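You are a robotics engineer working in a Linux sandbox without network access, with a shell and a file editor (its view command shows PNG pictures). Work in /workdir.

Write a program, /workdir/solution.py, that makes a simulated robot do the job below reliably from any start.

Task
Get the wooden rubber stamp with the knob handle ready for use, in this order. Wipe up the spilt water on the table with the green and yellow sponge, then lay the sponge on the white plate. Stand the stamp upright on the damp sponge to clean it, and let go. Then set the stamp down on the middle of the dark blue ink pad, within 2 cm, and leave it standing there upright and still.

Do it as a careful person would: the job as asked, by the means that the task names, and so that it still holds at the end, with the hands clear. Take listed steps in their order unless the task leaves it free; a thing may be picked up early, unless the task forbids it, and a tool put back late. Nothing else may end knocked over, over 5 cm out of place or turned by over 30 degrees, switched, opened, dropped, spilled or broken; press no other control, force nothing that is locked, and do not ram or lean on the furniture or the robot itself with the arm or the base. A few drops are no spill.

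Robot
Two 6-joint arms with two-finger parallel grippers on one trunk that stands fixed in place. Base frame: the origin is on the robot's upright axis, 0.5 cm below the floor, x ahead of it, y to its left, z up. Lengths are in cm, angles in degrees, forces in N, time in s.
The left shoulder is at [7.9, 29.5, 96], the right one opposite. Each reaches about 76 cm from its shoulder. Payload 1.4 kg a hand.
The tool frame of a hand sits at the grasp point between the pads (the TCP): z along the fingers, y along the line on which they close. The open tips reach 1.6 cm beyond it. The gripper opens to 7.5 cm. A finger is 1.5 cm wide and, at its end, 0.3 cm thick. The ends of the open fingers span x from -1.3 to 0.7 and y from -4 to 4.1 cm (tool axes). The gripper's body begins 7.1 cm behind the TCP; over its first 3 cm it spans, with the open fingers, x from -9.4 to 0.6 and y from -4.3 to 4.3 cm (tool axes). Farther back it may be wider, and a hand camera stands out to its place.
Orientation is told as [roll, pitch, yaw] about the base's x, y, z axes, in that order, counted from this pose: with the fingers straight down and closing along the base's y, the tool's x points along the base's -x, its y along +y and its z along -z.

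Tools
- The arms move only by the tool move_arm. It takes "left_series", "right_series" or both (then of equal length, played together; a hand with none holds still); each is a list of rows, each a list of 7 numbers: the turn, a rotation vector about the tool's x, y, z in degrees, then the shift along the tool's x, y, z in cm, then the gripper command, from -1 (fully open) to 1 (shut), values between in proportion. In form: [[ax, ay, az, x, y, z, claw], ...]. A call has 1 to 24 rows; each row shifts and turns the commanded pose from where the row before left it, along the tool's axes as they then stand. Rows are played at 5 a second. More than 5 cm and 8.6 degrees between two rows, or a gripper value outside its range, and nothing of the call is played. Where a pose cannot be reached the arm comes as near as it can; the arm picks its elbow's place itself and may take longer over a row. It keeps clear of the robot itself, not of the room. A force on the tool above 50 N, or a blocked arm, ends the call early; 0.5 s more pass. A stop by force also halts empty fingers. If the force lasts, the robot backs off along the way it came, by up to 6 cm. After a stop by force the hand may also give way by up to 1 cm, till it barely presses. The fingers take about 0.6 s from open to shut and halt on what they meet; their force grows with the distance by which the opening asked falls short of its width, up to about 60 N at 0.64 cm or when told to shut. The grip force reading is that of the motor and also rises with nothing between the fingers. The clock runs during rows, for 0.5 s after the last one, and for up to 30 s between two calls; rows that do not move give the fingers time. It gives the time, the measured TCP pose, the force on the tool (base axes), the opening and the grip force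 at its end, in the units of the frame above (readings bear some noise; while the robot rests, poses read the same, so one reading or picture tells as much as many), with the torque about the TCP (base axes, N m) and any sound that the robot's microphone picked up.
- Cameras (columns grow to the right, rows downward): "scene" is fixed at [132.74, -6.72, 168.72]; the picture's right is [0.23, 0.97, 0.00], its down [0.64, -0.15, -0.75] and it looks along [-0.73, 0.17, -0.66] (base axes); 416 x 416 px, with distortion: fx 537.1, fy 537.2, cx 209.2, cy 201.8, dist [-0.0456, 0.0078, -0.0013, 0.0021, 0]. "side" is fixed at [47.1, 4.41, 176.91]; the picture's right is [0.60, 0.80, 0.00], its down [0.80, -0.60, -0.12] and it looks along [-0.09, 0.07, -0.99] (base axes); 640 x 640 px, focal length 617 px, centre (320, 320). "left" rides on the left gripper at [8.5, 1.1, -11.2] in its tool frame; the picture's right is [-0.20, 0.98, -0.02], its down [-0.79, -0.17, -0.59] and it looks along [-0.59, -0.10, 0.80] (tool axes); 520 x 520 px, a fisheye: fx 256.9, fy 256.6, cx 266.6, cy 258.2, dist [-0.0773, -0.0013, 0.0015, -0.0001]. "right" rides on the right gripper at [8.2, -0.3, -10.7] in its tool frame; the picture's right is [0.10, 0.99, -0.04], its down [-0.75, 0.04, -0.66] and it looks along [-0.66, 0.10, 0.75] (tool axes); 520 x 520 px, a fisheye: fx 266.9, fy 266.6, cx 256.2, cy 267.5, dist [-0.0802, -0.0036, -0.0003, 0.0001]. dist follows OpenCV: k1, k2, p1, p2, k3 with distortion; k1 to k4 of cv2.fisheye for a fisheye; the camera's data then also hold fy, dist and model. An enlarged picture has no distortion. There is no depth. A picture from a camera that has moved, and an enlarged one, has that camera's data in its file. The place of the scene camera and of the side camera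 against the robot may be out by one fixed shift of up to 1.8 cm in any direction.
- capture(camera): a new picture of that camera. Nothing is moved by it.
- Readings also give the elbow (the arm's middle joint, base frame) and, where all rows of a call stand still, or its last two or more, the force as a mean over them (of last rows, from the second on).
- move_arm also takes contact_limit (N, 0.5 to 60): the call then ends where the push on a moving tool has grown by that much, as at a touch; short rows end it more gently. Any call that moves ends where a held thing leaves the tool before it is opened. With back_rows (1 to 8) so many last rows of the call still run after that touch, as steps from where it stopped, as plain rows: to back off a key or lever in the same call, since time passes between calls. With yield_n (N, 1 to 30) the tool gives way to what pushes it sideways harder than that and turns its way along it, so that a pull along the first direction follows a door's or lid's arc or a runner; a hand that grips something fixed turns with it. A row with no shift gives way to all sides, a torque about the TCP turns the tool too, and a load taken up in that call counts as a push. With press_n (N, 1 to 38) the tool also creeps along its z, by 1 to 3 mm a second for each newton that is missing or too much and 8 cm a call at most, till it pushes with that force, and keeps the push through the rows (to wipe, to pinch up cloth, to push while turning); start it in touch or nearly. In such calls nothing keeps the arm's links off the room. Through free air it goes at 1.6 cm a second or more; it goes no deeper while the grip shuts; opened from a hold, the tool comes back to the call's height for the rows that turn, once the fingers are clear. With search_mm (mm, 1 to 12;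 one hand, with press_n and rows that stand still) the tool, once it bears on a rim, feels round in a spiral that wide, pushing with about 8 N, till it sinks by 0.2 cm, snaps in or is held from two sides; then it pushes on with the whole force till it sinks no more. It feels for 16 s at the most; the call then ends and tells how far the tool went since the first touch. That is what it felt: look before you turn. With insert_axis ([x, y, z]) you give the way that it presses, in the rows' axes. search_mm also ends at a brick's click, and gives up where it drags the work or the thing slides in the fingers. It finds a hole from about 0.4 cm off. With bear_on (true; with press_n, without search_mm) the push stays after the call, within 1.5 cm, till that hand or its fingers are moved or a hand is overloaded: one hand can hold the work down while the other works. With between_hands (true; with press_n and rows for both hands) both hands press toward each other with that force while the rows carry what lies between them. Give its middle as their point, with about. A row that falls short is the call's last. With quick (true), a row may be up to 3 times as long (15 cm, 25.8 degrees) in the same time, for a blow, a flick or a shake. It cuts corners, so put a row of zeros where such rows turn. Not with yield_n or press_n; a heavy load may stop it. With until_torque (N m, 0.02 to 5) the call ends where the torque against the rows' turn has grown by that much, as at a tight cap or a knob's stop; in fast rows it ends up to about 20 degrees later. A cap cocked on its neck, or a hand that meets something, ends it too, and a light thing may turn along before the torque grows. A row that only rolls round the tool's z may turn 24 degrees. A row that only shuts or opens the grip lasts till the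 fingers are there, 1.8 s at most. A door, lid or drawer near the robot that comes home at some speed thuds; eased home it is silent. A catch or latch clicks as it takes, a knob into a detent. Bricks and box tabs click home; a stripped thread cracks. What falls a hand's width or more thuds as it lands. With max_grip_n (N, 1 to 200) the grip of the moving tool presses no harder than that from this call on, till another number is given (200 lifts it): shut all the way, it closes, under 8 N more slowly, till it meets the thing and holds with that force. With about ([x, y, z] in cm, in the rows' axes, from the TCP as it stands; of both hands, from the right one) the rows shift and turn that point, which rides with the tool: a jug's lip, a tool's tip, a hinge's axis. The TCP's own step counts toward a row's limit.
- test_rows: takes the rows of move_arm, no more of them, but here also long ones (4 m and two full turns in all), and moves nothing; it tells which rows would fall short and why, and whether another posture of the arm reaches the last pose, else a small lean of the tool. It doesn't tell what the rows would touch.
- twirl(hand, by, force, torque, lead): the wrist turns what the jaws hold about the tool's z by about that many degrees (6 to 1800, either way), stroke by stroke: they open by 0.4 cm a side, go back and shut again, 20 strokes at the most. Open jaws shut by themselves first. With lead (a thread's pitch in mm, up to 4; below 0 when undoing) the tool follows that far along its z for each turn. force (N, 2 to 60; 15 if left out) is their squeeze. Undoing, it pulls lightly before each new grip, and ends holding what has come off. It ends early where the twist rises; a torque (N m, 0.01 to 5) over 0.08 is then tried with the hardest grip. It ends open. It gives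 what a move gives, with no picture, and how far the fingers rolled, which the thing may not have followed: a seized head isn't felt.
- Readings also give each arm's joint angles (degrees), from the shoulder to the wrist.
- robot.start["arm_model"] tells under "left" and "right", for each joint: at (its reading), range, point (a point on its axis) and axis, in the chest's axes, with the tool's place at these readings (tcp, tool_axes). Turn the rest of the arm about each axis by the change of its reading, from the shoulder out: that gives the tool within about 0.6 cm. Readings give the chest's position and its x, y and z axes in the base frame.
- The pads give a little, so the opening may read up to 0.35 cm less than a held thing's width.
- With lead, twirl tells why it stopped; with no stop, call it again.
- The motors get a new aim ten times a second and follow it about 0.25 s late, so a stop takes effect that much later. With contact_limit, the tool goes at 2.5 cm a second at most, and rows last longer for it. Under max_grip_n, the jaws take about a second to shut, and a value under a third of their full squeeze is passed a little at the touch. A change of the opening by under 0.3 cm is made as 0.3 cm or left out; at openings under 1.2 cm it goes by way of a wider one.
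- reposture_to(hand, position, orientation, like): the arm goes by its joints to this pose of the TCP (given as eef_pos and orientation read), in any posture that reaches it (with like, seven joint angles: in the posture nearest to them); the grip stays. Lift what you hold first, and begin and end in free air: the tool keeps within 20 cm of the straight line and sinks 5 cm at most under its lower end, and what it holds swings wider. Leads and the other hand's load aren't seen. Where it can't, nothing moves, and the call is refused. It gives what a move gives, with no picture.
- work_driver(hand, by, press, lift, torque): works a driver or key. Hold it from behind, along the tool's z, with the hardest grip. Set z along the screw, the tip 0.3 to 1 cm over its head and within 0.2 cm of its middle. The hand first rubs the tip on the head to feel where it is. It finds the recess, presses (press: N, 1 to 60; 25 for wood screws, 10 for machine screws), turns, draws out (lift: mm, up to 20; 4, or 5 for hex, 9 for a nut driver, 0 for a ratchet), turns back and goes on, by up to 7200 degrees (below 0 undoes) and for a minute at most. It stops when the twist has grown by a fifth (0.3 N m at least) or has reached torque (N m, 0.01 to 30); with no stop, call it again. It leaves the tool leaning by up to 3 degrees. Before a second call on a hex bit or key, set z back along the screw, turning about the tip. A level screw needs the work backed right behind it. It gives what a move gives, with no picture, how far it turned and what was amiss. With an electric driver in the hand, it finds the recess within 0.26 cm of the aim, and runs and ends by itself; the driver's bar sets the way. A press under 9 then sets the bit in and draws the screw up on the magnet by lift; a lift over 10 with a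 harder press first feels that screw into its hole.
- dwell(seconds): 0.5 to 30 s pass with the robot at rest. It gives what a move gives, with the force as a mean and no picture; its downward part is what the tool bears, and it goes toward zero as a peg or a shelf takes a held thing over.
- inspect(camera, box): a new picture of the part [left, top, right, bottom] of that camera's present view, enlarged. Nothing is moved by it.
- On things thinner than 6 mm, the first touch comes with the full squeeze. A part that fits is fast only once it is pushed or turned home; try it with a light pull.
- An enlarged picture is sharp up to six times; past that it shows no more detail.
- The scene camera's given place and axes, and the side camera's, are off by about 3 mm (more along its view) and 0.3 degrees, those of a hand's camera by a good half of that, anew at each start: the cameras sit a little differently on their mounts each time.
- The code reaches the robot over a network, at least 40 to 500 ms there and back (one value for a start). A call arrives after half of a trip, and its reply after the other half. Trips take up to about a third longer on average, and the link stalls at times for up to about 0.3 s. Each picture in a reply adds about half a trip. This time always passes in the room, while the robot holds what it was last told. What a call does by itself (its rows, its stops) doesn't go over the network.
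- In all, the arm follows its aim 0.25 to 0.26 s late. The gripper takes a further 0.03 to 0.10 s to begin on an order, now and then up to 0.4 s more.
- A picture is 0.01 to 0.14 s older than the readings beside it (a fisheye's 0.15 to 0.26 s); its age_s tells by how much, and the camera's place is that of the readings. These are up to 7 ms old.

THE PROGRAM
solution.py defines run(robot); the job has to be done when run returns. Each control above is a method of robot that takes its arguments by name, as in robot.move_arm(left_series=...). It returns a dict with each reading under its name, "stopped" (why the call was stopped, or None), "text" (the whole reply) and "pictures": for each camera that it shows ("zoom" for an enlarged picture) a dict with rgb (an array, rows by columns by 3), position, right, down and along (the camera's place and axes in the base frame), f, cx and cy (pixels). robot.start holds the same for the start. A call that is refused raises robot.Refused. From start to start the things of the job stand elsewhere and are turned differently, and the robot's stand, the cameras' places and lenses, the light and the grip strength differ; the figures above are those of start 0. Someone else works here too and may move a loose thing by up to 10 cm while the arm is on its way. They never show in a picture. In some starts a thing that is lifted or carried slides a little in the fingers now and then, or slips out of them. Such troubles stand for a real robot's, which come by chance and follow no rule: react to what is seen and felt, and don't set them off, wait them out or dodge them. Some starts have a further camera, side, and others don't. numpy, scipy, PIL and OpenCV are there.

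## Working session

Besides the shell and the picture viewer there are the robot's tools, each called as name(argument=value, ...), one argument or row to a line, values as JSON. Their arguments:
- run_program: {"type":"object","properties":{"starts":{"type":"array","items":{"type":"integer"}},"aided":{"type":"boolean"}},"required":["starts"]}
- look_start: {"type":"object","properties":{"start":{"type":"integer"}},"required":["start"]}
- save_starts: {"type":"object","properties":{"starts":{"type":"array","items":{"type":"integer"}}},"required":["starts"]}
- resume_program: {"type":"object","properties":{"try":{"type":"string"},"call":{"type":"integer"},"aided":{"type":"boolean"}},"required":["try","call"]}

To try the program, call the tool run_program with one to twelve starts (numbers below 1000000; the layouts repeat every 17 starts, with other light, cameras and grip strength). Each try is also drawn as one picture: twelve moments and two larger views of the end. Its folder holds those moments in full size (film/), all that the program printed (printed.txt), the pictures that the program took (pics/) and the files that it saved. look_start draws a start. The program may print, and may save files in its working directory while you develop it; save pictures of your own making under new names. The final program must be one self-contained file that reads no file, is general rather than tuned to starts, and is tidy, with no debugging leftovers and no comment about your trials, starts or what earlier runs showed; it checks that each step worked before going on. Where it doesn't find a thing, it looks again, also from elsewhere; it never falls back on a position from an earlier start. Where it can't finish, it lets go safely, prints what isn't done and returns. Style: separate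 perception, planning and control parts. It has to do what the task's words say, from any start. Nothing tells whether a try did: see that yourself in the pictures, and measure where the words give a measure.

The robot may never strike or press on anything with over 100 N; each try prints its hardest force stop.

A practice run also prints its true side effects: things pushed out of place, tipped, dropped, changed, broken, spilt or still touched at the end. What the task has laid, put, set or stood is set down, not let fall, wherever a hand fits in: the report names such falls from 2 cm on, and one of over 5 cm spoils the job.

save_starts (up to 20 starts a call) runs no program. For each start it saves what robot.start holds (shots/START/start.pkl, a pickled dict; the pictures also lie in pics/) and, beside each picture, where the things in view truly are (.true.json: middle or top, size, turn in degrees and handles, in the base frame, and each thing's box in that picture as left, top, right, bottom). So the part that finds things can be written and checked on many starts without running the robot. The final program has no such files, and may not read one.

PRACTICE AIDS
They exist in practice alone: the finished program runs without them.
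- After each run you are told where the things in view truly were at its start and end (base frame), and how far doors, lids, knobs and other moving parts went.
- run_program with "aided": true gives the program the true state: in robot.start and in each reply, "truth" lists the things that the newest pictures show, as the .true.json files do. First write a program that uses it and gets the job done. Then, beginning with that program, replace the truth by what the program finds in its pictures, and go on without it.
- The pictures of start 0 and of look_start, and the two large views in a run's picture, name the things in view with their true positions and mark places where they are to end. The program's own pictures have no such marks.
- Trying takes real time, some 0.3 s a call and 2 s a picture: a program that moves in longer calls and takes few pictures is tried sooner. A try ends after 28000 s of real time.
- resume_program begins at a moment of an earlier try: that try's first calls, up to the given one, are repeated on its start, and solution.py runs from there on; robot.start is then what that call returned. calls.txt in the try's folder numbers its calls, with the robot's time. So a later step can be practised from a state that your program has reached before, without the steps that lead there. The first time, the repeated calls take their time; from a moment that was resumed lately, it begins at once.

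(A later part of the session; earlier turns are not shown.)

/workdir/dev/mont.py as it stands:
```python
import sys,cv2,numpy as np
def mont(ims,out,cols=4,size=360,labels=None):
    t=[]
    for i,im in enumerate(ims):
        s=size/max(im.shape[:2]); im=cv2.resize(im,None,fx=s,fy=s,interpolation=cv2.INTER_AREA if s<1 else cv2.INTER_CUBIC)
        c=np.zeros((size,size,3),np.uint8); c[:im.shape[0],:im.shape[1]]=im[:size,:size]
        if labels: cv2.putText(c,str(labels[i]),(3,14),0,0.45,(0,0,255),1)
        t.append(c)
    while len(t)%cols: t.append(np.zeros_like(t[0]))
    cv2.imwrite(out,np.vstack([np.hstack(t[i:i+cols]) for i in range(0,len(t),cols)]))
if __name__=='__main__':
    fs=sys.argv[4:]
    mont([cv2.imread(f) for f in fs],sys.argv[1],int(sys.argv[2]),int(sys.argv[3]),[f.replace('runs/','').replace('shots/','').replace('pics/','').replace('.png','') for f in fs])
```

run_program(
  starts=[7,1,3,12,14,5,8,11],
  aided=true,
)

```text
start 7: the program ran to its end; ended at 436 s after 388 calls; force stops 0; side effects: none; picture: runs/016_start7/film.png
truly, at the start (base frame, cm): sponge middle [31.6, -8.0, 78.5]; side plate middle [46.3, -20.6, 77.9], turned -6.0 degrees; rubber stamp middle [29.8, 9.1, 80.8], turned 27.0 degrees; ink pad middle [52.2, 16.6, 77.6], turned 121.0 degrees
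truly, at the end (base frame, cm): sponge middle [46.3, -20.6, 79.1]; side plate middle [46.3, -20.6, 77.9], turned -6.0 degrees; rubber stamp middle [52.2, 16.6, 82.2], turned 40.0 degrees; ink pad middle [52.3, 16.6, 77.6], turned 122.0 degrees; loan scanner middle [45.1, 51.8, 94.1], turned -51.0 degrees; loan scanner return button middle [56.3, 55.7, 82.6], slid to -0.0 (shut 0.0, open 0.3); loan scanner lend button middle [51.3, 62.0, 82.6], slid to -0.0 (shut 0.0, open 0.3)
truly, parts that move: loan scanner return button slides from 0 (shut) to 3 (open) mm: -0 at the start, -0 to -0 on the way, -0 at the end; loan scanner lend button slides from 0 (shut) to 3 (open) mm: -0 at the start, -0 to -0 on the way, -0 at the end; pedestal pen drawer slides from 0 (shut) to 380 (open) mm: 41.9 at the start, 41.9 to 41.9 on the way, 41.9 at the end; label printer print button slides from 0 (shut) to 3 (open) mm: -0 at the start, -0 to -0 on the way, -0 at the end; air conditioner remote turbo button slides from 0 (shut) to 2 (open) mm: -0 at the start, -0 to -0 on the way, -0 at the end; television remote back button slides from 0 (shut) to 2 (open) mm: -0 at the start, -0 to -0 on the way, -0 at the end; pedestal bindery drawer slides from 0 (shut) to 380 (open) mm: 0 at the start, 0 to 0 on the way, 0 at the end; television remote three button slides from 0 (shut) to 2 (open) mm: -0 at the start, -0 to -0 on the way, -0 at the end
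NOSIDE 0 | Trying again: the sponge has slipped | Trying again: the stamp isn't where it was | Trying again: the stamp has slipped | Done

start 1: the program ran to its end; ended at 275 s after 270 calls; force stops 0; side effects: none; picture: runs/016_start1/film.png
truly, at the start (base frame, cm): sponge middle [35.5, 0.1, 77.0]; side plate middle [57.6, -19.7, 76.3], turned -49.0 degrees; rubber stamp middle [42.5, 26.2, 79.3], turned 31.0 degrees; ink pad middle [66.9, 22.6, 76.0], turned 18.0 degrees
truly, at the end (base frame, cm): sponge middle [57.5, -19.4, 77.6]; side plate middle [57.6, -19.7, 76.3], turned -49.0 degrees; rubber stamp middle [67.1, 22.6, 80.7], turned 10.0 degrees; ink pad middle [66.9, 22.6, 76.0], turned 18.0 degrees
truly, parts that move: television remote back button slides from 0 (shut) to 2 (open) mm: -0 at the start, -0 to -0 on the way, -0 at the end; television remote three button slides from 0 (shut) to 2 (open) mm: -0 at the start, -0 to -0 on the way, -0 at the end; television remote one button slides from 0 (shut) to 2 (open) mm: -0 at the start, -0 to -0 on the way, -0 at the end; television remote two button slides from 0 (shut) to 2 (open) mm: -0 at the start, -0 to -0 on the way, -0 at the end; pedestal pen drawer slides from 0 (shut) to 380 (open) mm: 0 at the start, 0 to 0 on the way, 0 at the end; loan scanner return button slides from 0 (shut) to 3 (open) mm: -0 at the start, -0 to -0 on the way, -0 at the end; television remote softer button slides from 0 (shut) to 2 (open) mm: -0 at the start, -0 to -0 on the way, -0 at the end; television remote mute button slides from 0 (shut) to 2 (open) mm: -0 at the start, -0 to -0 on the way, -0 at the end
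NOSIDE 1 | Trying again: the sponge isn't where it was | Trying again: the sponge has slipped | Trying again: the plate isn't where it was | Trying again: the stamp isn't where it was | Trying again: the stamp has slipped | Trying again: the pad isn't where it was | Done

start 3: the program ran to its end; ended at 329 s after 241 calls; force stops 0; side effects: none; picture: runs/016_start3/film.png
truly, at the start (base frame, cm): sponge middle [37.7, 0.9, 78.0]; side plate middle [57.6, -13.3, 77.3], turned 8.0 degrees; rubber stamp middle [49.8, 28.7, 80.3], turned 63.0 degrees; ink pad middle [62.6, 11.8, 77.1], turned -86.0 degrees; pedestal pen drawer middle [43.7, 32.2, 55.1], slid to 3.67 (shut 0.0, open 38.0)
truly, at the end (base frame, cm): sponge middle [57.7, -14.3, 78.6]; side plate middle [57.6, -13.2, 77.3], turned 8.0 degrees; rubber stamp middle [62.7, 11.9, 81.7], turned 109.0 degrees; ink pad middle [62.7, 11.8, 77.1], turned -86.0 degrees
truly, parts that move: pedestal pen drawer slides from 0 (shut) to 380 (open) mm: 36.7 at the start, 36.7 to 36.7 on the way, 36.7 at the end; television remote back button slides from 0 (shut) to 2 (open) mm: -0 at the start, -0 to -0 on the way, -0 at the end; television remote three button slides from 0 (shut) to 2 (open) mm: -0 at the start, -0 to -0 on the way, -0 at the end; television remote one button slides from 0 (shut) to 2 (open) mm: -0 at the start, -0 to -0 on the way, -0 at the end; television remote two button slides from 0 (shut) to 2 (open) mm: -0 at the start, -0 to -0 on the way, -0 at the end; air conditioner remote turbo button slides from 0 (shut) to 2 (open) mm: -0 at the start, -0 to -0 on the way, -0 at the end; loan scanner return button slides from 0 (shut) to 3 (open) mm: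 -0 at the start, -0 to -0 on the way, -0 at the end; television remote softer button slides from 0 (shut) to 2 (open) mm: -0 at the start, -0 to -0 on the way, -0 at the end
NOSIDE 1 | Trying again: the sponge has slipped | Trying again: the plate isn't where it was | Trying again: the stamp has slipped | Trying again: the stamp has slipped | Done

start 12: the program ran to its end; ended at 333 s after 263 calls; force stops 0; side effects: none; picture: runs/016_start12/film.png
truly, at the start (base frame, cm): sponge middle [27.4, 7.8, 78.3]; side plate middle [57.5, -11.9, 77.6], turned -133.0 degrees; rubber stamp middle [42.5, 28.1, 80.6], turned 50.0 degrees; ink pad middle [55.6, 30.2, 77.4], turned 32.0 degrees; loan scanner middle [41.7, 59.2, 93.9], turned -43.0 degrees; loan scanner return button middle [52.2, 64.7, 82.4], slid to -0.0 (shut 0.0, open 0.3); television remote three button middle [60.3, 56.6, 79.2], slid to -0.0 (shut 0.0, open 0.2); television remote back button middle [62.1, 55.1, 79.2], slid to -0.0 (shut 0.0, open 0.2)
truly, at the end (base frame, cm): sponge middle [57.2, -11.9, 78.9]; side plate middle [57.4, -11.8, 77.6], turned -132.0 degrees; rubber stamp middle [55.8, 30.3, 82.0], turned -159.0 degrees; ink pad middle [55.6, 30.1, 77.4], turned 32.0 degrees
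truly, parts that move: loan scanner return button slides from 0 (shut) to 3 (open) mm: -0 at the start, -0 to -0 on the way, -0 at the end; television remote three button slides from 0 (shut) to 2 (open) mm: -0 at the start, -0 to -0 on the way, -0 at the end; television remote back button slides from 0 (shut) to 2 (open) mm: -0 at the start, -0 to -0 on the way, -0 at the end; pedestal pen drawer slides from 0 (shut) to 380 (open) mm: 65.8 at the start, 65.8 to 65.8 on the way, 65.8 at the end; air conditioner remote turbo button slides from 0 (shut) to 2 (open) mm: -0 at the start, -0 to -0 on the way, -0 at the end; television remote two button slides from 0 (shut) to 2 (open) mm: -0 at the start, -0 to -0 on the way, -0 at the end; television remote one button slides from 0 (shut) to 2 (open) mm: -0 at the start, -0 to -0 on the way, -0 at the end; air conditioner remote cooler button slides from 0 (shut) to 2 (open) mm: -0 at the start, -0 to -0 on the way, -0 at the end
NOSIDE 1 | Trying again: the sponge isn't where it was | Trying again: the sponge has slipped | Trying again: the plate isn't where it was | Trying again: the stamp has slipped | Done

start 14: the program ran to its end; ended at 400 s after 399 calls; force stops 0; side effects: none; picture: runs/016_start14/film.png
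truly, at the start (base frame, cm): sponge middle [43.6, -1.9, 77.9]; side plate middle [52.9, -17.2, 77.2], turned 41.0 degrees; rubber stamp middle [50.7, 6.4, 80.2], turned 28.0 degrees; ink pad middle [54.4, 15.4, 77.0], turned -44.0 degrees; television remote back button middle [61.2, 49.2, 78.8], slid to -0.0 (shut 0.0, open 0.2); television remote three button middle [59.6, 50.8, 78.8], slid to -0.0 (shut 0.0, open 0.2)
truly, at the end (base frame, cm): sponge middle [60.8, -18.1, 78.5]; side plate middle [60.5, -18.0, 77.2], turned 40.0 degrees; rubber stamp middle [54.5, 16.1, 81.6], turned 131.0 degrees; ink pad middle [54.5, 16.0, 77.0], turned -44.0 degrees; loan scanner middle [41.9, 56.3, 93.5], turned -45.0 degrees
truly, parts that move: television remote back button slides from 0 (shut) to 2 (open) mm: -0 at the start, -0 to -0 on the way, -0 at the end; television remote three button slides from 0 (shut) to 2 (open) mm: -0 at the start, -0 to -0 on the way, -0 at the end; pedestal pen drawer slides from 0 (shut) to 380 (open) mm: 36.3 at the start, 36.3 to 36.3 on the way, 36.3 at the end; television remote one button slides from 0 (shut) to 2 (open) mm: -0 at the start, -0 to -0 on the way, -0 at the end; loan scanner return button slides from 0 (shut) to 3 (open) mm: -0 at the start, -0 to -0 on the way, -0 at the end; television remote two button slides from 0 (shut) to 2 (open) mm: -0 at the start, -0 to -0 on the way, -0 at the end; loan scanner lend button slides from 0 (shut) to 3 (open) mm: -0 at the start, -0 to -0 on the way, -0 at the end; television remote softer button slides from 0 (shut) to 2 (open) mm: -0 at the start, -0 to -0 on the way, -0 at the end
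NOSIDE 0 | Trying again: the sponge isn't where it was | Trying again: the sponge has slipped | Trying again: the stamp has slipped | Trying again: the stamp has turned in the fingers | Trying again: the stamp has turned in the fingers | Done

start 5: the program ran to its end; ended at 388 s after 285 calls; force stops 0; side effects: none; picture: runs/016_start5/film.png
truly, at the start (base frame, cm): sponge middle [31.7, 4.3, 77.1]; side plate middle [58.3, -12.7, 76.5], turned 172.0 degrees; rubber stamp middle [56.3, 27.3, 79.4], turned 43.0 degrees; ink pad middle [57.5, 19.1, 76.2], turned 35.0 degrees
truly, at the end (base frame, cm): sponge middle [58.6, -12.7, 77.7]; side plate middle [58.3, -12.7, 76.5], turned 172.0 degrees; rubber stamp middle [57.6, 19.3, 80.8], turned -170.0 degrees; ink pad middle [57.5, 19.1, 76.2], turned 35.0 degrees
truly, parts that move: label printer print button slides from 0 (shut) to 3 (open) mm: -0 at the start, -0 to -0 on the way, -0 at the end; loan scanner return button slides from 0 (shut) to 3 (open) mm: -0 at the start, -0 to -0 on the way, -0 at the end; pedestal pen drawer slides from 0 (shut) to 380 (open) mm: 0 at the start, 0 to 0 on the way, 0 at the end; label printer lid turns from 0 (shut) to 100 (open) degrees: -0 at the start, -0 to -0 on the way, -0 at the end; loan scanner lend button slides from 0 (shut) to 3 (open) mm: -0 at the start, -0 to -0 on the way, -0 at the end; television remote back button slides from 0 (shut) to 2 (open) mm: -0 at the start, -0 to -0 on the way, -0 at the end; television remote three button slides from 0 (shut) to 2 (open) mm: -0 at the start, -0 to -0 on the way, -0 at the end; television remote one button slides from 0 (shut) to 2 (open) mm: -0 at the start, -0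 to -0 on the way, -0 at the end
NOSIDE 0 | Trying again: the sponge isn't where it was | Trying again: the stamp isn't where it was | Trying again: the stamp has slipped | Done

start 8: the program ran to its end; ended at 361 s after 337 calls; force stops 0; side effects: none; picture: runs/016_start8/film.png
truly, at the start (base frame, cm): sponge middle [32.3, 0.6, 78.5]; side plate middle [47.0, -13.9, 77.8], turned -129.0 degrees; rubber stamp middle [50.3, 24.4, 80.8], turned 57.0 degrees; ink pad middle [57.0, 5.8, 77.5], turned 120.0 degrees; television remote back button middle [64.0, 46.9, 79.4], slid to -0.0 (shut 0.0, open 0.2); television remote three button middle [62.4, 48.6, 79.4], slid to -0.0 (shut 0.0, open 0.2)
truly, at the end (base frame, cm): sponge middle [46.7, -13.9, 79.1]; side plate middle [47.0, -13.9, 77.8], turned -129.0 degrees; rubber stamp middle [57.5, 5.4, 82.2], turned -170.0 degrees; ink pad middle [57.0, 5.8, 77.5], turned 120.0 degrees
truly, parts that move: television remote back button slides from 0 (shut) to 2 (open) mm: -0 at the start, -0 to -0 on the way, -0 at the end; television remote three button slides from 0 (shut) to 2 (open) mm: -0 at the start, -0 to -0 on the way, -0 at the end; television remote one button slides from 0 (shut) to 2 (open) mm: -0 at the start, -0 to -0 on the way, -0 at the end; television remote two button slides from 0 (shut) to 2 (open) mm: -0 at the start, -0 to -0 on the way, -0 at the end; pedestal pen drawer slides from 0 (shut) to 380 (open) mm: 45.1 at the start, 45.1 to 45.1 on the way, 45.1 at the end; loan scanner return button slides from 0 (shut) to 3 (open) mm: -0 at the start, -0 to -0 on the way, -0 at the end; pedestal bindery drawer slides from 0 (shut) to 380 (open) mm: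 0 at the start, 0 to 0 on the way, 0 at the end; loan scanner lend button slides from 0 (shut) to 3 (open) mm: -0 at the start, -0 to -0 on the way, -0 at the end
NOSIDE 1 | Trying again: the sponge isn't where it was | Trying again: the sponge has slipped | Trying again: the stamp isn't where it was | Trying again: the stamp has slipped | Trying again: the pad isn't where it was | Done

start 11: the program ran to its end; ended at 409 s after 305 calls; force stops 0; side effects: none; picture: runs/016_start11/film.png
truly, at the start (base frame, cm): sponge middle [33.4, -1.1, 77.5]; side plate middle [56.3, -18.9, 76.8], turned 143.0 degrees; rubber stamp middle [47.1, 15.1, 79.8], turned 28.0 degrees; ink pad middle [52.3, 7.8, 76.6], turned -74.0 degrees; air conditioner remote turbo button middle [65.8, 42.5, 78.4], slid to -0.0 (shut 0.0, open 0.2); television remote three button middle [59.9, 49.8, 78.4], slid to -0.0 (shut 0.0, open 0.2); air conditioner remote middle [65.2, 40.9, 77.1], turned -61.0 degrees; television remote back button middle [61.8, 48.4, 78.4], slid to -0.0 (shut 0.0, open 0.2); loan scanner middle [40.0, 54.2, 93.1], turned -47.0 degrees; loan scanner return button middle [50.9, 58.9, 81.6], slid to -0.0 (shut 0.0, open 0.3); air conditioner remote eco button middle [69.2, 41.8, 78.4], slid to -0.0 (shut 0.0, open 0.2); air conditioner remote cooler button middle [68.1, 43.8, 78.4], slid to -0.0 (shut 0.0, open 0.2); television remote one button middle [61.5, 51.9, 78.4], slid to -0.0 (shut 0.0, open 0.2); television remote two button middle [63.3, 50.5, 78.4], slid to -0.0 (shut 0.0, open 0.2); label printer print button middle [77.3, 27.4, 83.1], slid to -0.0 (shut 0.0, open 0.3); television remote softer button middle [63.0, 53.9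, 78.4], slid to -0.0 (shut 0.0, open 0.2)
truly, at the end (base frame, cm): sponge middle [52.7, -24.3, 78.1]; side plate middle [52.5, -24.3, 76.8], turned 143.0 degrees; rubber stamp middle [53.1, 8.0, 81.2], turned 130.0 degrees; ink pad middle [52.8, 7.7, 76.6], turned -76.0 degrees; loan scanner middle [40.0, 54.2, 93.1], turned -47.0 degrees; loan scanner return button middle [50.9, 58.9, 81.6], slid to -0.0 (shut 0.0, open 0.3); loan scanner lend button middle [45.5, 64.7, 81.6], slid to -0.0 (shut 0.0, open 0.3)
truly, parts that move: air conditioner remote turbo button slides from 0 (shut) to 2 (open) mm: -0 at the start, -0 to -0 on the way, -0 at the end; television remote three button slides from 0 (shut) to 2 (open) mm: -0 at the start, -0 to -0 on the way, -0 at the end; television remote back button slides from 0 (shut) to 2 (open) mm: -0 at the start, -0 to -0 on the way, -0 at the end; loan scanner return button slides from 0 (shut) to 3 (open) mm: -0 at the start, -0 to -0 on the way, -0 at the end; air conditioner remote eco button slides from 0 (shut) to 2 (open) mm: -0 at the start, -0 to -0 on the way, -0 at the end; air conditioner remote cooler button slides from 0 (shut) to 2 (open) mm: -0 at the start, -0 to -0 on the way, -0 at the end; television remote one button slides from 0 (shut) to 2 (open) mm: -0 at the start, -0 to -0 on the way, -0 at the end; television remote two button slides from 0 (shut) to 2 (open) mm: -0 at the start, -0 to -0 on the way, -0 at the end
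NOSIDE 1 | Trying again: the sponge isn't where it was | Trying again: the sponge has slipped | Trying again: the plate isn't where it was | Trying again: the stamp isn't where it was | Trying again: the stamp has slipped | Trying again: the pad isn't where it was | Done
```

```bash
cd /workdir && python3 dev/scan.py 016 | cut -c1-900
```

```text
016_start1 1 lookcpu 20 stops 1 DROP +r DROP - +r W0/1.00 DROP - DROP +r DROP - +r - +l DROP -
016_start11 1 lookcpu 21 stops 4 DROP +l DROP - +l W0/0.99 DROP - +r - DROP +r DROP - statilt90@208 +r sta*tilt89@229 - +r DROP -
016_start12 1 lookcpu 20 stops 1 DROP +r DROP - +r spo*tilt9@88 W0/1.00 DROP - +l - +l DROP DROP - statilt84@211 +l sta*tilt83@235 -
016_start14 0 lookcpu 42 stops 1 DROP +r W0/1.00 DROP - spotilt21@96 +r spo*tilt20@123 - +r - +r DROP - statilt90@242 +l sta*tilt92@278 sta*tilt88@285 sta*tilt96@295 - statilt90@306 +r sta*tilt98@334 sta*tilt14@342 sta*tilt28@349 sta*tilt18@356 sta*tilt22@364 -
016_start3 1 lookcpu 30 stops 3 +r DROP - +r W0/1.00 DROP - +l DROP - statilt51@146 statilt50@154 +r sta*tilt51@170 - +l -
016_start5 0 lookcpu 24 stops 1 DROP +r W0/1.00 - DROP +l - +l DROP DROP - statilt90@222 +l sta*tilt87@251 -
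016_start7 0 lookcpu 28 stops 4 +l DROP - +l W0/1.00 - +r - DROP +r - +l DROP DROP - +l -
016_start8 1 lookcpu 25 stops 3 DROP +l DROP - +l W10/1.00 W0/1.00 - +r - DROP +l DROP - statilt90@232 +l sta*tilt88@252 - +l DROP -
```

View /workdir/runs/016_start14/film.png

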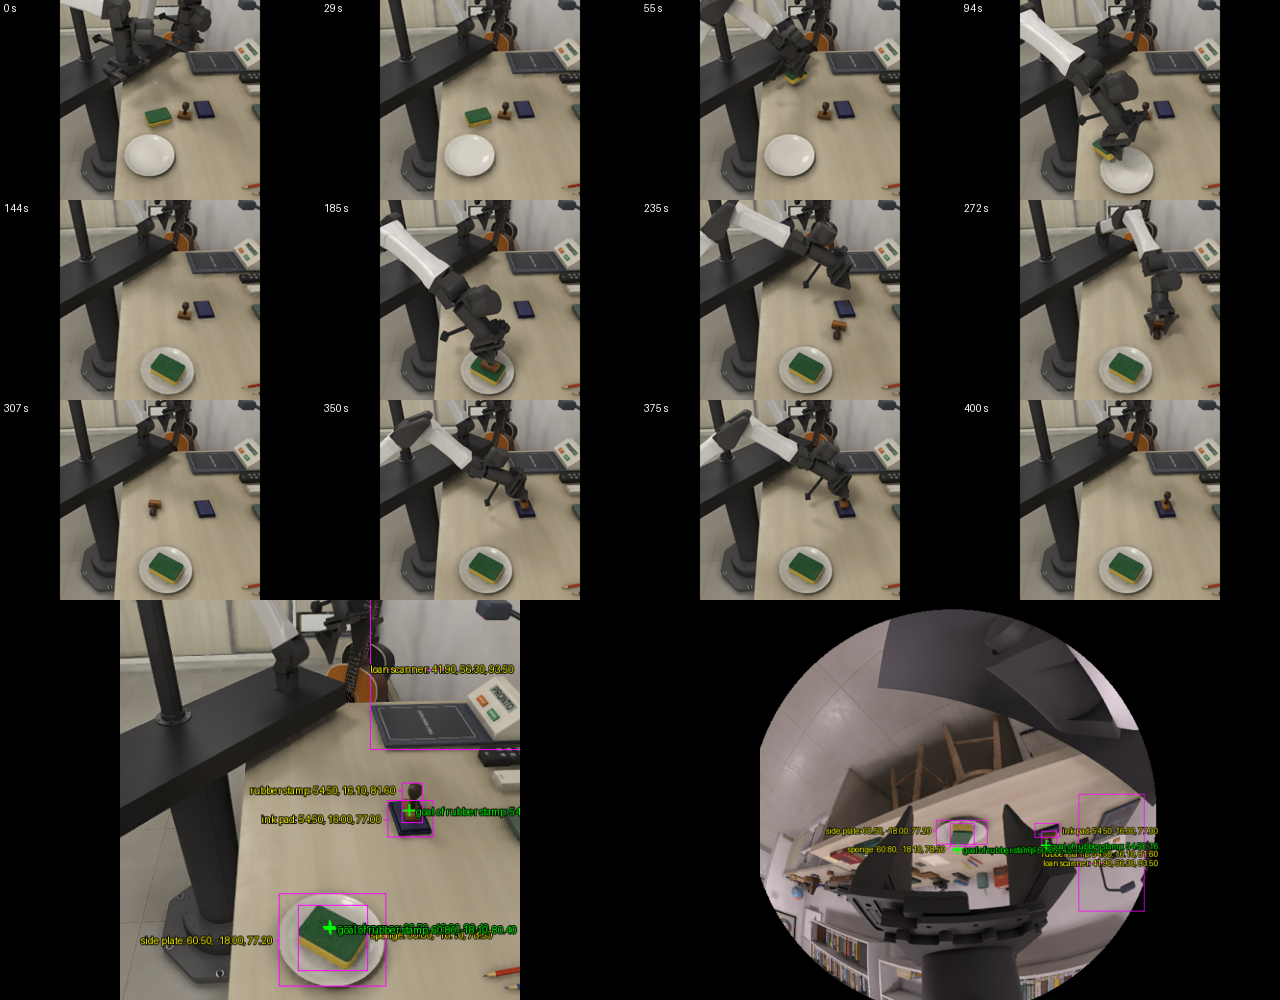

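```bash
cd /workdir && grep -n "" runs/016_start14/debug.txt | sed -n '22,62p' | cut -c1-230; grep -n "look\|DROP" runs/016_start11/debug.txt | cut -c1-200 | sed -n '8,24p'
```

```text
22:54 t48 r wipe>_spy_take>take>grip n6 p[44.44 -1.53 78.22] e[-0.   -0.17  0.25] T38 F[-3.42, -2.35, 1.51] o4.96 g5.1 
23:55 t49 r wipe>_spy_take>take>lift>raise_aim n5 p[44.21 -1.68 80.77] e[-0.23 -0.32 -0.95] T38 F[-0.2, -0.1, -3.7] o4.93 g4.9 
24:   look 60: pla 0.96 | pad 0.94 | spo* 0.83 [-0.1  0.   0. ] z2.3 tilt 1/ | sta 0.97 cpu 0.6
25:62 t55 r wipe>travel><genexpr> n17 p[26.94 17.32 81.19] e[ 0.17 -0.03  0.4 ] T36 F[-2.4, -4.4, 0.7] o4.93 g4.0 
26:   look 67: pla 0.95 | pad 0.85 | spo* 0.86 [-0.  -0.1  0.1] z2.7 tilt 1/ | sta 0.94 cpu 0.8
27:68 t59 r wipe>move><genexpr> n7 p[27.05 17.95 78.16] e[0.41 0.54 1.52] T36 F[-2.6, -5.0, 4.7] o4.96 g5.5 
28:69 t62 r wipe>move><genexpr> n12 p[28.98 28.01 78.24] e[0.62 0.59 2.04] T36 F[-4.0, -10.4, 4.8] o4.96 g5.0 
29:70 t65 r wipe>move><genexpr> n14 p[27.25 19.33 78.2 ] e[0.61 1.92 1.56] T36 F[2.4, 6.2, 0.2] o4.96 g4.8 
30:71 t68 r wipe>move><genexpr> n11 p[29.09 27.91 78.25] e[0.73 0.49 2.05] T36 F[-4.1, -12.1, 3.3] o4.96 g5.1 
31:72 t72 r wipe>move><genexpr> n13 p[27.3  19.26 78.21] e[0.66 1.85 1.57] T36 F[1.3, 5.0, 1.3] o4.96 g4.7 
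32:73 t74 r wipe>lift>raise_aim n7 p[26.4  17.07 81.21] e[-0.24 -0.34 -1.02] T36 F[0.2, -1.4, -1.2] o4.93 g4.8 
33:   look 78: pla 0.96 | pad 0.82 | spo* 0.84 [ 0.  -0.1  0.1] z2.6 tilt 1/ | sta 0.94 cpu 0.8
34:80 t80 r wipe>carry>travel><genexpr> n15 p[40.18 -0.39 80.61] e[-0.18 -0.09 -0.48] T35 F[2.2, 1.7, -2.4] o4.93 g4.5 
35:81 t83 r wipe>carry>travel><genexpr> n15 p[ 53.36 -16.62  81.82] e[-0.21  0.06  0.23] T36 F[-7.7, -2.6, 0.4] o4.93 g4.3 
36:   look 87: pla 0.95 [-0. -0.  0.] z0.0 tilt 0/0 | pad 0.83 | spo* 0.68 [-0.  0.  0.] z3.5 tilt 1/ | sta 0.91 cpu 0.9
37:   water left 0 shown 1.0 puddle [25.74 21.   76.18] 36.75
38:DROPTEST sponge row 0 of 8
39:89 t88 r _spy_sd>set_down>carry>travel><genexpr> n8 p[ 61.55 -17.57  81.77] e[0.06 0.19 0.49] T36 F[-10.5, -2.3, 2.0] o5.05 g0.0 
40:Trying again: the sponge has slipped
41:91 t91 r recover>let_go>grip n6 p[ 61.67 -17.73  81.89] e[0.18 0.03 0.61] T36 F[-4.03, -0.78, 0.62] o7.51 g0.1 
42:92 t94 r recover>let_go>move><genexpr> n8 p[ 59.9  -18.11  87.71] e[-0.14 -0.09 -1.01] T36 F[-0.4, -0.2, -2.5] o7.51 g0.0 
43:   look 96: pla 0.94 | pad 0.93 | spo 0.93 [-0.1  0.   0. ] z-0.0 tilt 21/ | sta 0.87 cpu 2.7
44:98 t102 r find>clear>park>travel><genexpr> n18 p[ 20.33 -33.01  99.96] e[ 0.05 -0.02 -0.09] T20 F[0.2, 2.1, -2.2] o7.51 g0.1 
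45:100 t106 r _spy_take>take>travel><genexpr> n15 p[ 49.39 -16.39  86.44] e[-0.35 -0.43 -0.1 ] T48 F[-4.8, -2.6, 1.6] o7.51 g0.0 
46:   look 105: pla 0.95 | pad 0.91 | spo 0.97 | sta 0.96 cpu 0.7
47:106 t109 r _spy_take>take>move><genexpr> n6 p[ 50.91 -16.31  83.31] e[0.25 0.23 0.62] T48 F[1.4, 1.1, 3.0] o7.51 g0.0 
48:   look 111: pla 0.96 | pad 0.90 | spo 0.95 | sta 0.96 cpu 0.7
49:112 t112 r _spy_take>take>creep><genexpr> n3 p[ 50.78 -16.7   82.54] e[0.18 0.12 0.66] T48 F[-2.4, -1.2, 2.5] o7.51 g0.2 
50:113 t114 r _spy_take>take>creep><genexpr> n5 p[ 50.94 -16.85  80.78] e[-0.15 -0.03  0.37] T48 F[-2.4, -0.5, 1.9] o7.51 g0.0 
51:114 t115 r _spy_take>take>creep><genexpr> n2 p[ 51.29 -16.77  80.87] e[-0.15 -0.06  0.35] T48 F[-3.1, -0.5, 1.1] o7.51 g0.2 
52:115 t116 r _spy_take>take>creep><genexpr> n4 p[ 51.54 -16.9   79.69] e[-0.25 -0.18  0.18] T48 F[-6.0, -1.4, 2.5] o7.51 g0.0 
53:116 t119 r _spy_take>take>grip n6 p[ 51.78 -16.8   79.85] e[-0.01 -0.08  0.34] T48 F[-3.33, -0.91, 1.38] o4.93 g4.7 stopped in row 6 (right hand): the held thing left the tool; the commanded pose is now the measured one
54:117 t120 r _spy_take>take>grip n2 p[ 51.78 -16.8   79.84] e[ 0.    0.   -0.01] T48 F[-0.58, -0.1, 0.17] o4.93 g4.9 
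55:118 t122 r _spy_take>take>lift>raise_aim n6 p[ 51.41 -17.    83.13] e[-0.37 -0.2  -0.94] T48 F[-3.2, -1.6, -3.1] o4.93 g4.9 
56:   look 123: pla 0.96 | pad 0.90 | spo* 0.78 [-0.1  0.1 -0.1] z3.1 tilt 20/ | sta 0.96 cpu 0.8
57:125 t126 r _spy_sd>set_down>carry>travel><genexpr> n9 p[ 61.83 -18.14  82.15] e[0.06 0.1  0.41] T27 F[7.4, 1.9, 1.2] o4.93 g4.3 
58:   look 130: pla 0.96 | pad 0.93 | spo* 0.80 [-0.2  0.1 -0.1] z3.4 tilt 1/ | sta 0.89 cpu 0.6
59:131 t130 r _spy_sd>set_down>move><genexpr> n4 p[ 61.83 -17.99  80.98] e[-0.03  0.05  0.48] T26 F[-1.4, -0.6, 0.7] o4.93 g4.2 
60:132 t131 r _spy_sd>set_down>creep><genexpr> n3 p[ 61.82 -18.09  80.13] e[-0.06  0.02  0.39] T26 F[-13.2, -3.6, 0.3] o4.93 g5.0 
61:133 t132 r _spy_sd>set_down>lower>raise_aim n2 p[ 61.84 -18.1   79.57] e[-0.04  0.01  0.63] T26 F[-0.6, -0.5, 0.6] o4.93 g4.3 
62:134 t133 r _spy_sd>set_down>lower>raise_aim n2 p[ 62.04 -18.    79.47] e[0.16 0.11 0.83] T26 F[0.2, 0.2, 2.3] o4.93 g4.2 
25:DROPTEST sponge row 9 of 17
30:   look 53: pla 0.91 | pad 0.90 | spo 0.96 [ 0.1 -0.  -0. ] z0.0 tilt 0/ | sta 0.96 cpu 0.6
33:   look 60: pla 0.92 | pad 0.88 | spo 0.96 | sta 0.94 cpu 0.4
35:   look 64: pla 0.92 | pad 0.88 | spo 0.96 | sta 0.94 cpu 0.4
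43:   look 74: pla 0.92 | pad 0.88 | spo* 0.76 [-0.1  0.1 -0.2] z2.4 tilt 1/ | sta 0.93 cpu 0.5
45:   look 79: pla 0.71 | pad 0.88 | spo* 0.69 [-0.2  0.2 -0.1] z2.3 tilt 3/ | sta 0.94 cpu 0.6
52:   look 88: pla 0.72 | pad 0.88 | spo* 0.64 [-0.4  0.2 -0.3] z3.1 tilt 2/ | sta 0.93 cpu 0.6
54:   look 94: pla 0.93 | pad 0.86 | spo* 0.77 [ 0.   0.1 -0. ] z2.8 tilt 3/ | sta 0.95 cpu 0.5
56:DROPTEST move plate [-4.83 -1.22  0.  ]
58:   look 99: pla 0.88 | pad 0.89 | spo* 0.75 [0.  0.1 0. ] z3.0 tilt 0/ | sta 0.94 cpu 0.5
64:   look 107: pla 0.87 | pad 0.91 | spo* 0.77 [0.  0.1 0.1] z0.0 tilt 1/ | sta 0.94 cpu 0.4
69:   look 116: pla 0.90 | pad 0.89 | spo 0.98 | sta 0.95 cpu 0.6
71:   look 121: pla 0.95 | pad 0.93 | spo 0.97 | sta 0.94 cpu 0.4
73:   look 125: pla 0.95 | pad 0.85 | spo 0.96 | sta 0.94 cpu 0.4
82:   look 136: pla 0.95 | pad 0.83 | spo* 0.80 [-0.   0.  -0.1] z2.1 tilt 2/ | sta 0.94 cpu 0.4
84:   look 141: pla 0.90 [-0.   0.1  0.1] z0.0 tilt 0/0 | pad 0.82 | spo* 0.80 [-0.1  0.1 -0.1] z3.5 tilt 1/ | sta 0.93 cpu 0.5
86:   look 146: pla 0.82 | pad 0.81 | spo* 0.76 [-0.1  0.2 -0.1] z3.5 tilt 1/ | sta 0.93 cpu 0.5
```

```bash
cd /workdir && grep -A75 "look 334" runs/016_start14/debug.txt | sed 's/_spy_sd>//;s/><genexpr>//' | cut -c1-175 | head -42; echo; grep -B7 -A16 "look 146" runs/016_start3/debug.txt | sed 's/_spy_sd>//;s/><genexpr>//'| cut -c1-200
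```

```text
   look 334: pla 0.95 | pad 0.96 | spo 0.94 | sta* 0.82 [-0.1  0.1  0.3] z2.4 tilt 98/90 cpu 0.6
336 t346 r set_down>carry>travel n16 p[45.55  6.24 81.37] e[-0.46 -0.37 -1.33] T29 F[-0.1, -0.9, -2.5] o2.87 g56.8 
337 t349 r set_down>carry>travel n16 p[54.13 14.79 83.56] e[-0.13 -0.31 -0.06] T65 F[-7.1, -6.5, 2.8] o2.87 g57.1 
   look 342: pla 0.94 | pad 0.70 | spo 0.94 | sta* 0.58 [-0.2 -0.8  0.6] z3.0 tilt 14/6 cpu 4.2
Trying again: the stamp has turned in the fingers
   look 349: pla 0.85 | pad 0.71 | spo 0.88 | sta* 0.72 [-0.6 -1.   0.1] z2.4 tilt 28/6 cpu 4.2
351 t365 r set_down>carry>travel n13 p[39.79  1.59 82.25] e[ 0.04 -0.14 -0.66] T37 F[1.8, 0.2, -2.5] o2.87 g57.3 
   look 356: pla 0.96 | pad 0.92 | spo 0.95 | sta* 0.86 [-0.1 -0.1  0. ] z0.7 tilt 18/21 cpu 0.6
Trying again: the stamp has turned in the fingers
358 t369 r recover>lift>raise_aim n4 p[39.5   1.26 83.92] e[-0.25 -0.47 -1.19] T37 F[0.5, -0.1, -4.5] o2.87 g56.6 
   look 364: pla 0.95 | pad 0.93 | spo 0.94 | sta* 0.95 [-0.1 -0.  -0. ] z2.4 tilt 22/22 cpu 0.7
366 t375 r set_down>carry>travel n14 p[54.21 15.18 84.15] e[-0.35 -0.57 -0.33] T57 F[-5.7, -6.1, 0.9] o2.87 g56.8 
   look 371: pla 0.95 | pad 0.89 | spo 0.95 | sta* 0.90 [-0.1 -0.1  0.1] z3.1 tilt 3/2 cpu 0.6
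372 t378 r set_down>move n3 p[54.85 15.58 83.97] e[ 0.04 -0.14  0.52] T59 F[2.7, 2.9, 2.1] o2.87 g56.9 
373 t379 r set_down>creep n3 p[54.71 15.61 83.04] e[-0.02 -0.21  0.42] T59 F[0.8, -0.3, 2.9] o2.87 g57.1 
374 t380 r set_down>lower>raise_aim n2 p[54.82 15.66 82.44] e[ 0.09 -0.16  0.58] T59 F[-4.2, -4.3, 1.8] o2.87 g56.7 
375 t381 r set_down>lower>raise_aim n2 p[54.9  15.75 82.46] e[ 0.17 -0.07  0.9 ] T59 F[-1.1, -1.2, 2.2] o2.87 g56.6 
   look 380: pla 0.95 | pad 0.85 | spo 0.95 | sta* 0.94 [-0.  -0.1  0.1] z1.4 tilt 2/1 cpu 0.7
381 t384 r set_down>let_go>raise_aim n2 p[54.86 15.8  82.51] e[ 0.13 -0.02  0.35] T59 F[0.4, -1.1, -0.3] o2.87 g57.1 
382 t386 r set_down>let_go>grip n6 p[54.77 15.7  82.31] e[ 0.04 -0.12  0.15] T59 F[-1.74, -2.02, 0.48] o7.45 g0.1 
383 t388 r set_down>let_go>move n8 p[53.11 14.   88.21] e[ 0.26  0.01 -0.64] T59 F[6.9, 6.3, -1.8] o7.45 g0.2 
385 t392 r set_down>park>travel n13 p[37.   -9.41 94.16] e[ 0.17  0.23 -0.12] T39 F[0.9, 0.5, -0.4] o7.45 g0.0 
386 t395 r set_down>park>travel n13 p[ 19.85 -32.85  99.79] e[-0.16 -0.03 -0.39] T20 F[0.0, 1.2, -2.4] o7.45 g0.1 
   look 392: pla 0.90 | pad 0.88 | spo 0.90 | sta 0.91 cpu 0.8
   look 399: pla 0.90 | pad 0.88 | spo 0.90 | sta 0.91 cpu 0.8
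Done: the table is dry, the sponge is on the plate and the stamp stands on the ink pad.

DROPTEST stamp row 11 of 15
138 t180 l set_down>carry>travel n15 p[ 57.8  -13.67  89.63] e[0.37 0.43 0.87] T62 F[-5.4, 5.4, 0.1] o0.0 g43.0 
Trying again: the stamp has slipped
140 t183 l recover>let_go>raise_aim n2 p[ 57.81 -13.66  89.86] e[0.38 0.44 0.53] T62 F[-5.3, 5.3, -0.6] o0.0 g44.5 
Trying again: the stamp has slipped
142 t187 l recover>let_go>grip n6 p[ 57.85 -13.72  89.97] e[0.42 0.38 0.64] T62 F[-0.8, 1.06, 0.31] o7.5 g0.0 
143 t190 l recover>let_go>move n8 p[ 56.18 -12.09  95.75] e[ 0.33 -0.03 -0.63] T63 F[4.4, -2.5, -1.3] o7.5 g0.1 
   look 146: pla 0.84 | pad 0.00 | spo 0.83 [-0.1  0.   0. ] z0.6 tilt 1/ | sta 0.84 [ 0.2 -0.1 -0.1] z0.4 tilt 51/51 cpu 3.3
148 t198 l find>clear>park>travel n13 p[38.79  9.94 97.9 ] e[ 0.16 -0.34  0.24] T43 F[-1.6, 0.4, -0.9] o7.5 g0.0 
149 t201 l find>clear>park>travel n13 p[21.08 33.   99.62] e[0.01 0.09 0.15] T23 F[-0.1, -1.1, -0.5] o7.5 g0.1 
151 t212 r _spy_take>take>travel n18 p[ 58.23 -13.88  90.77] e[ 0.1  -0.5   0.54] T31 F[-10.9, -0.9, -1.5] o7.5 g0.0 
   look 154: pla 0.68 | pad 0.91 | spo 0.85 | sta 0.83 [-0.1  0.1 -0. ] z0.5 tilt 50/51 cpu 1.8
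155 t217 r _spy_take>take>move n6 p[ 57.04 -12.5   86.32] e[-0.39 -0.21 -0.66] T32 F[7.5, -0.9, -1.5] o7.5 g0.0 
   look 158: pla 0.83 | pad 0.90 | spo 0.80 | sta 0.85 cpu 1.1
159 t221 r _spy_take>take>grip n6 p[ 57.09 -12.52  86.36] e[-0.34 -0.23 -0.62] T32 F[5.32, -0.19, -1.11] o4.8 g0.0 
160 t222 r _spy_take>take>creep n2 p[ 57.53 -12.25  87.46] e[-0.13 -0.2   0.53] T34 F[-7.1, 0.0, 0.2] o4.8 g0.1 
161 t224 r _spy_take>take>creep n4 p[ 57.45 -12.33  86.31] e[-0.03 -0.25  0.43] T34 F[-12.2, -0.4, 0.4] o4.8 g0.2 
162 t226 r _spy_take>take>creep n5 p[ 57.54 -11.94  85.1 ] e[ 0.11 -0.24  0.66] T34 F[-0.7, -0.3, 2.7] o4.8 g0.0 
163 t227 r _spy_take>take>creep n2 p[ 57.22 -12.03  84.45] e[-0.08 -0.28  0.38] T34 F[0.3, -0.5, 1.1] o4.8 g0.1 
164 t228 r _spy_take>take>creep n3 p[ 57.48 -11.86  83.96] e[-0.01 -0.38  0.68] T34 F[-0.8, -0.6, 1.1] o4.8 g0.1 
165 t230 r _spy_take>take>creep n2 p[ 57.37 -11.66  83.54] e[-0.07 -0.31  0.6 ] T34 F[-3.5, 0.4, 1.2] o4.8 g0.0 
166 t232 r _spy_take>take>grip n6 p[ 57.14 -11.7   82.84] e[-0.3  -0.35 -0.1 ] T34 F[-3.02, -0.53, 0.19] o2.79 g57.1 
167 t234 r _spy_take>take>lift>raise_aim n8 p[ 56.99 -11.59  88.13] e[-0.45 -0.24 -1.49] T34 F[-1.9, -0.1, -1.5] o2.79 g56.1 
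   look 170: pla 0.88 | pad 0.91 | spo 0.58 | sta* 0.86 [-0.1  0.  -0.1] z5.7 tilt 51/50 cpu 0.8
```

```bash
cd /workdir && cat dev/t24.py dev/replay.py dev/rl.py; python3 dev/rl.py 16_14 4 400 338-349
```

```text
"""take the state of a logged run just before look K; run the NEW update on looks K.. and plan"""
import sys,numpy as np,io,contextlib,copy,glob,time
from replay import *
import lib
from multiprocessing import Pool
np.set_printoptions(precision=2,suppress=True,linewidth=200)
def f(a):
    r,*ks=a.split(':'); ks=list(map(int,ks)); out=[]
    src=open(rundir(r)+'/solution.py').read()
    G={}; exec(compile(src,'sol','exec'),G); L=readlog(r); R=Replay(L,max(ks)); upd=G['World'].update
    def spy(W,pics):
        if R.k in ks:
            W.cover={}; W2,P2=copy.deepcopy((W,pics)); W2.__class__=lib.World
            for a in W2.arms.values(): a.__class__=lib.Arm
            for a in W2.things.values(): a.__class__=lib.Thing
            for p in P2: p.__class__=lib.Picture
            t0=time.time(); W2.update(P2); t1=time.time(); s=f'{r} {R.k} cpu {t1-t0:.1f}'
            for n in ('sponge','stamp'):
                t=W2.things[n]; o=S.truth.get(lib.NAMES[n],{'centre':0}); E=W2.fit(P2,[t],[],(.3,))
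                s+=f" | {n}{'*'*bool(t.parent)} {t.sure} {lib.agreement(E):.2f} {t.centre-o['centre']-(W2.things['pad'].centre-S.truth['ink pad']['centre'] if S.truth else 0)} tilt {lib.tilt_of(t.pose):.0f}/{o.get('tilt')}"
            if not t.parent:
                PL=[lib.Planner(W2,a) for a in W2.arms.values()]; st=lib.Stops(PL,t,W2.things['pad'])
                for p in PL:
                    c,g=p.grasp(t,st,0); T=t.pose@g; s+=f' | {p.arm.side} {c:.1f} T{180-lib.tilt_of(T):.0f} askew {np.degrees(np.arcsin(g[2,1])):.0f} knob {lib.apply(lib.inverse(g),[0,0,6])} stop {p.placing(t,g[None],st).argmin()//36}'
                s+=f' cpu {time.time()-t1:.0f}'
            out.append(s)
        upd(W,pics)
    G['World'].update=spy; buf=io.StringIO()
    with contextlib.redirect_stdout(buf):
        S=G['_Spy'](R)
        try: G['_run'](S)
        except Done: pass
    return out+[l for l in buf.getvalue().splitlines() if 'DIVERGED' in l]
if __name__=='__main__':
    for o in Pool(2).imap(f,sys.argv[1:]): print(*o,sep='\n')
"""Replays a run's log through the run's own solution.py (or current src with --new), calling hook(job,pictures,callno) after each look."""
import sys,numpy as np,cv2,glob
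from rl import *
from mont import mont
class Done(Exception): pass
class Replay:
    class Refused(Exception): pass
    def __init__(s,L,upto=None): s.L=L; s.k=0; s.start=L[0][2]; s.upto=upto or len(L)-1
    def __getattr__(s,name):
        def call(**kw):
            if s.k>=s.upto: raise Done
            s.k+=1; n,k,rep=s.L[s.k]
            if n!=name or k.get('camera')!=kw.get('camera') or set(k)!=set(kw): print('DIVERGED at',s.k,n,name); raise Done
            return rep
        return call
def replay(r,hook,upto=None,new=False):
    src=''.join(open(f).read() for f in sorted(glob.glob('/workdir/src/*.py'))) if new else open(rundir(r)+'/solution.py').read().split('# ---- DEBUG TAIL')[0]
    G={}; exec(compile(src,'sol','exec'),G); R=Replay(readlog(r),upto); look=G['Job'].look
    def spy(self,*a,**k):
        out=look(self,*a,**k); hook(G,self,out,R.k); return out
    G['Job'].look=spy
    try: G['run'](R)
    except Done: pass
"""run log helpers: python3 dev/rl.py RUN cols size call call ... -> pics/m.png"""
import pickle,glob,sys,cv2,os
def rundir(r):
    a=str(r).split('_'); return glob.glob(f'/workdir/runs/{int(a[0]):03d}_start'+(a[1] if a[1:] else '*'))[0]
def readlog(r,rgb=True):
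    d=rundir(r); L=pickle.load(open(d+'/log.pkl','rb'))
    files=sorted((f for f in glob.glob(d+'/pics/*.png') if not os.path.basename(f).startswith('000_')),key=lambda f:int(os.path.basename(f).split('_')[0]))
    for k,(n,kw,rep) in enumerate(L):
        for c,p in rep['pictures'].items():
            p['file']=f'{d}/pics/000_{c}.png' if k==0 else files.pop(0)
            assert p['file'].endswith(c+'.png')
            if rgb: p['rgb']=cv2.imread(p['file'])[:,:,::-1].copy()
    return L
if __name__=='__main__':
    from mont import mont
    L=readlog(sys.argv[1],False); ims=[];lab=[]
    for a in sys.argv[4:]:
        for k in (range(int(a.split('-')[0]),int(a.split('-')[1])+1) if '-' in a else [int(a)]):
            for c,p in L[k][2]['pictures'].items(): ims.append(cv2.imread(p['file'])); lab.append(f'{k} {c}')
    mont(ims,'/workdir/pics/m.png',int(sys.argv[2]),int(sys.argv[3]),lab); print(len(ims),ims[0].shape)
11 (416, 416, 3)
```

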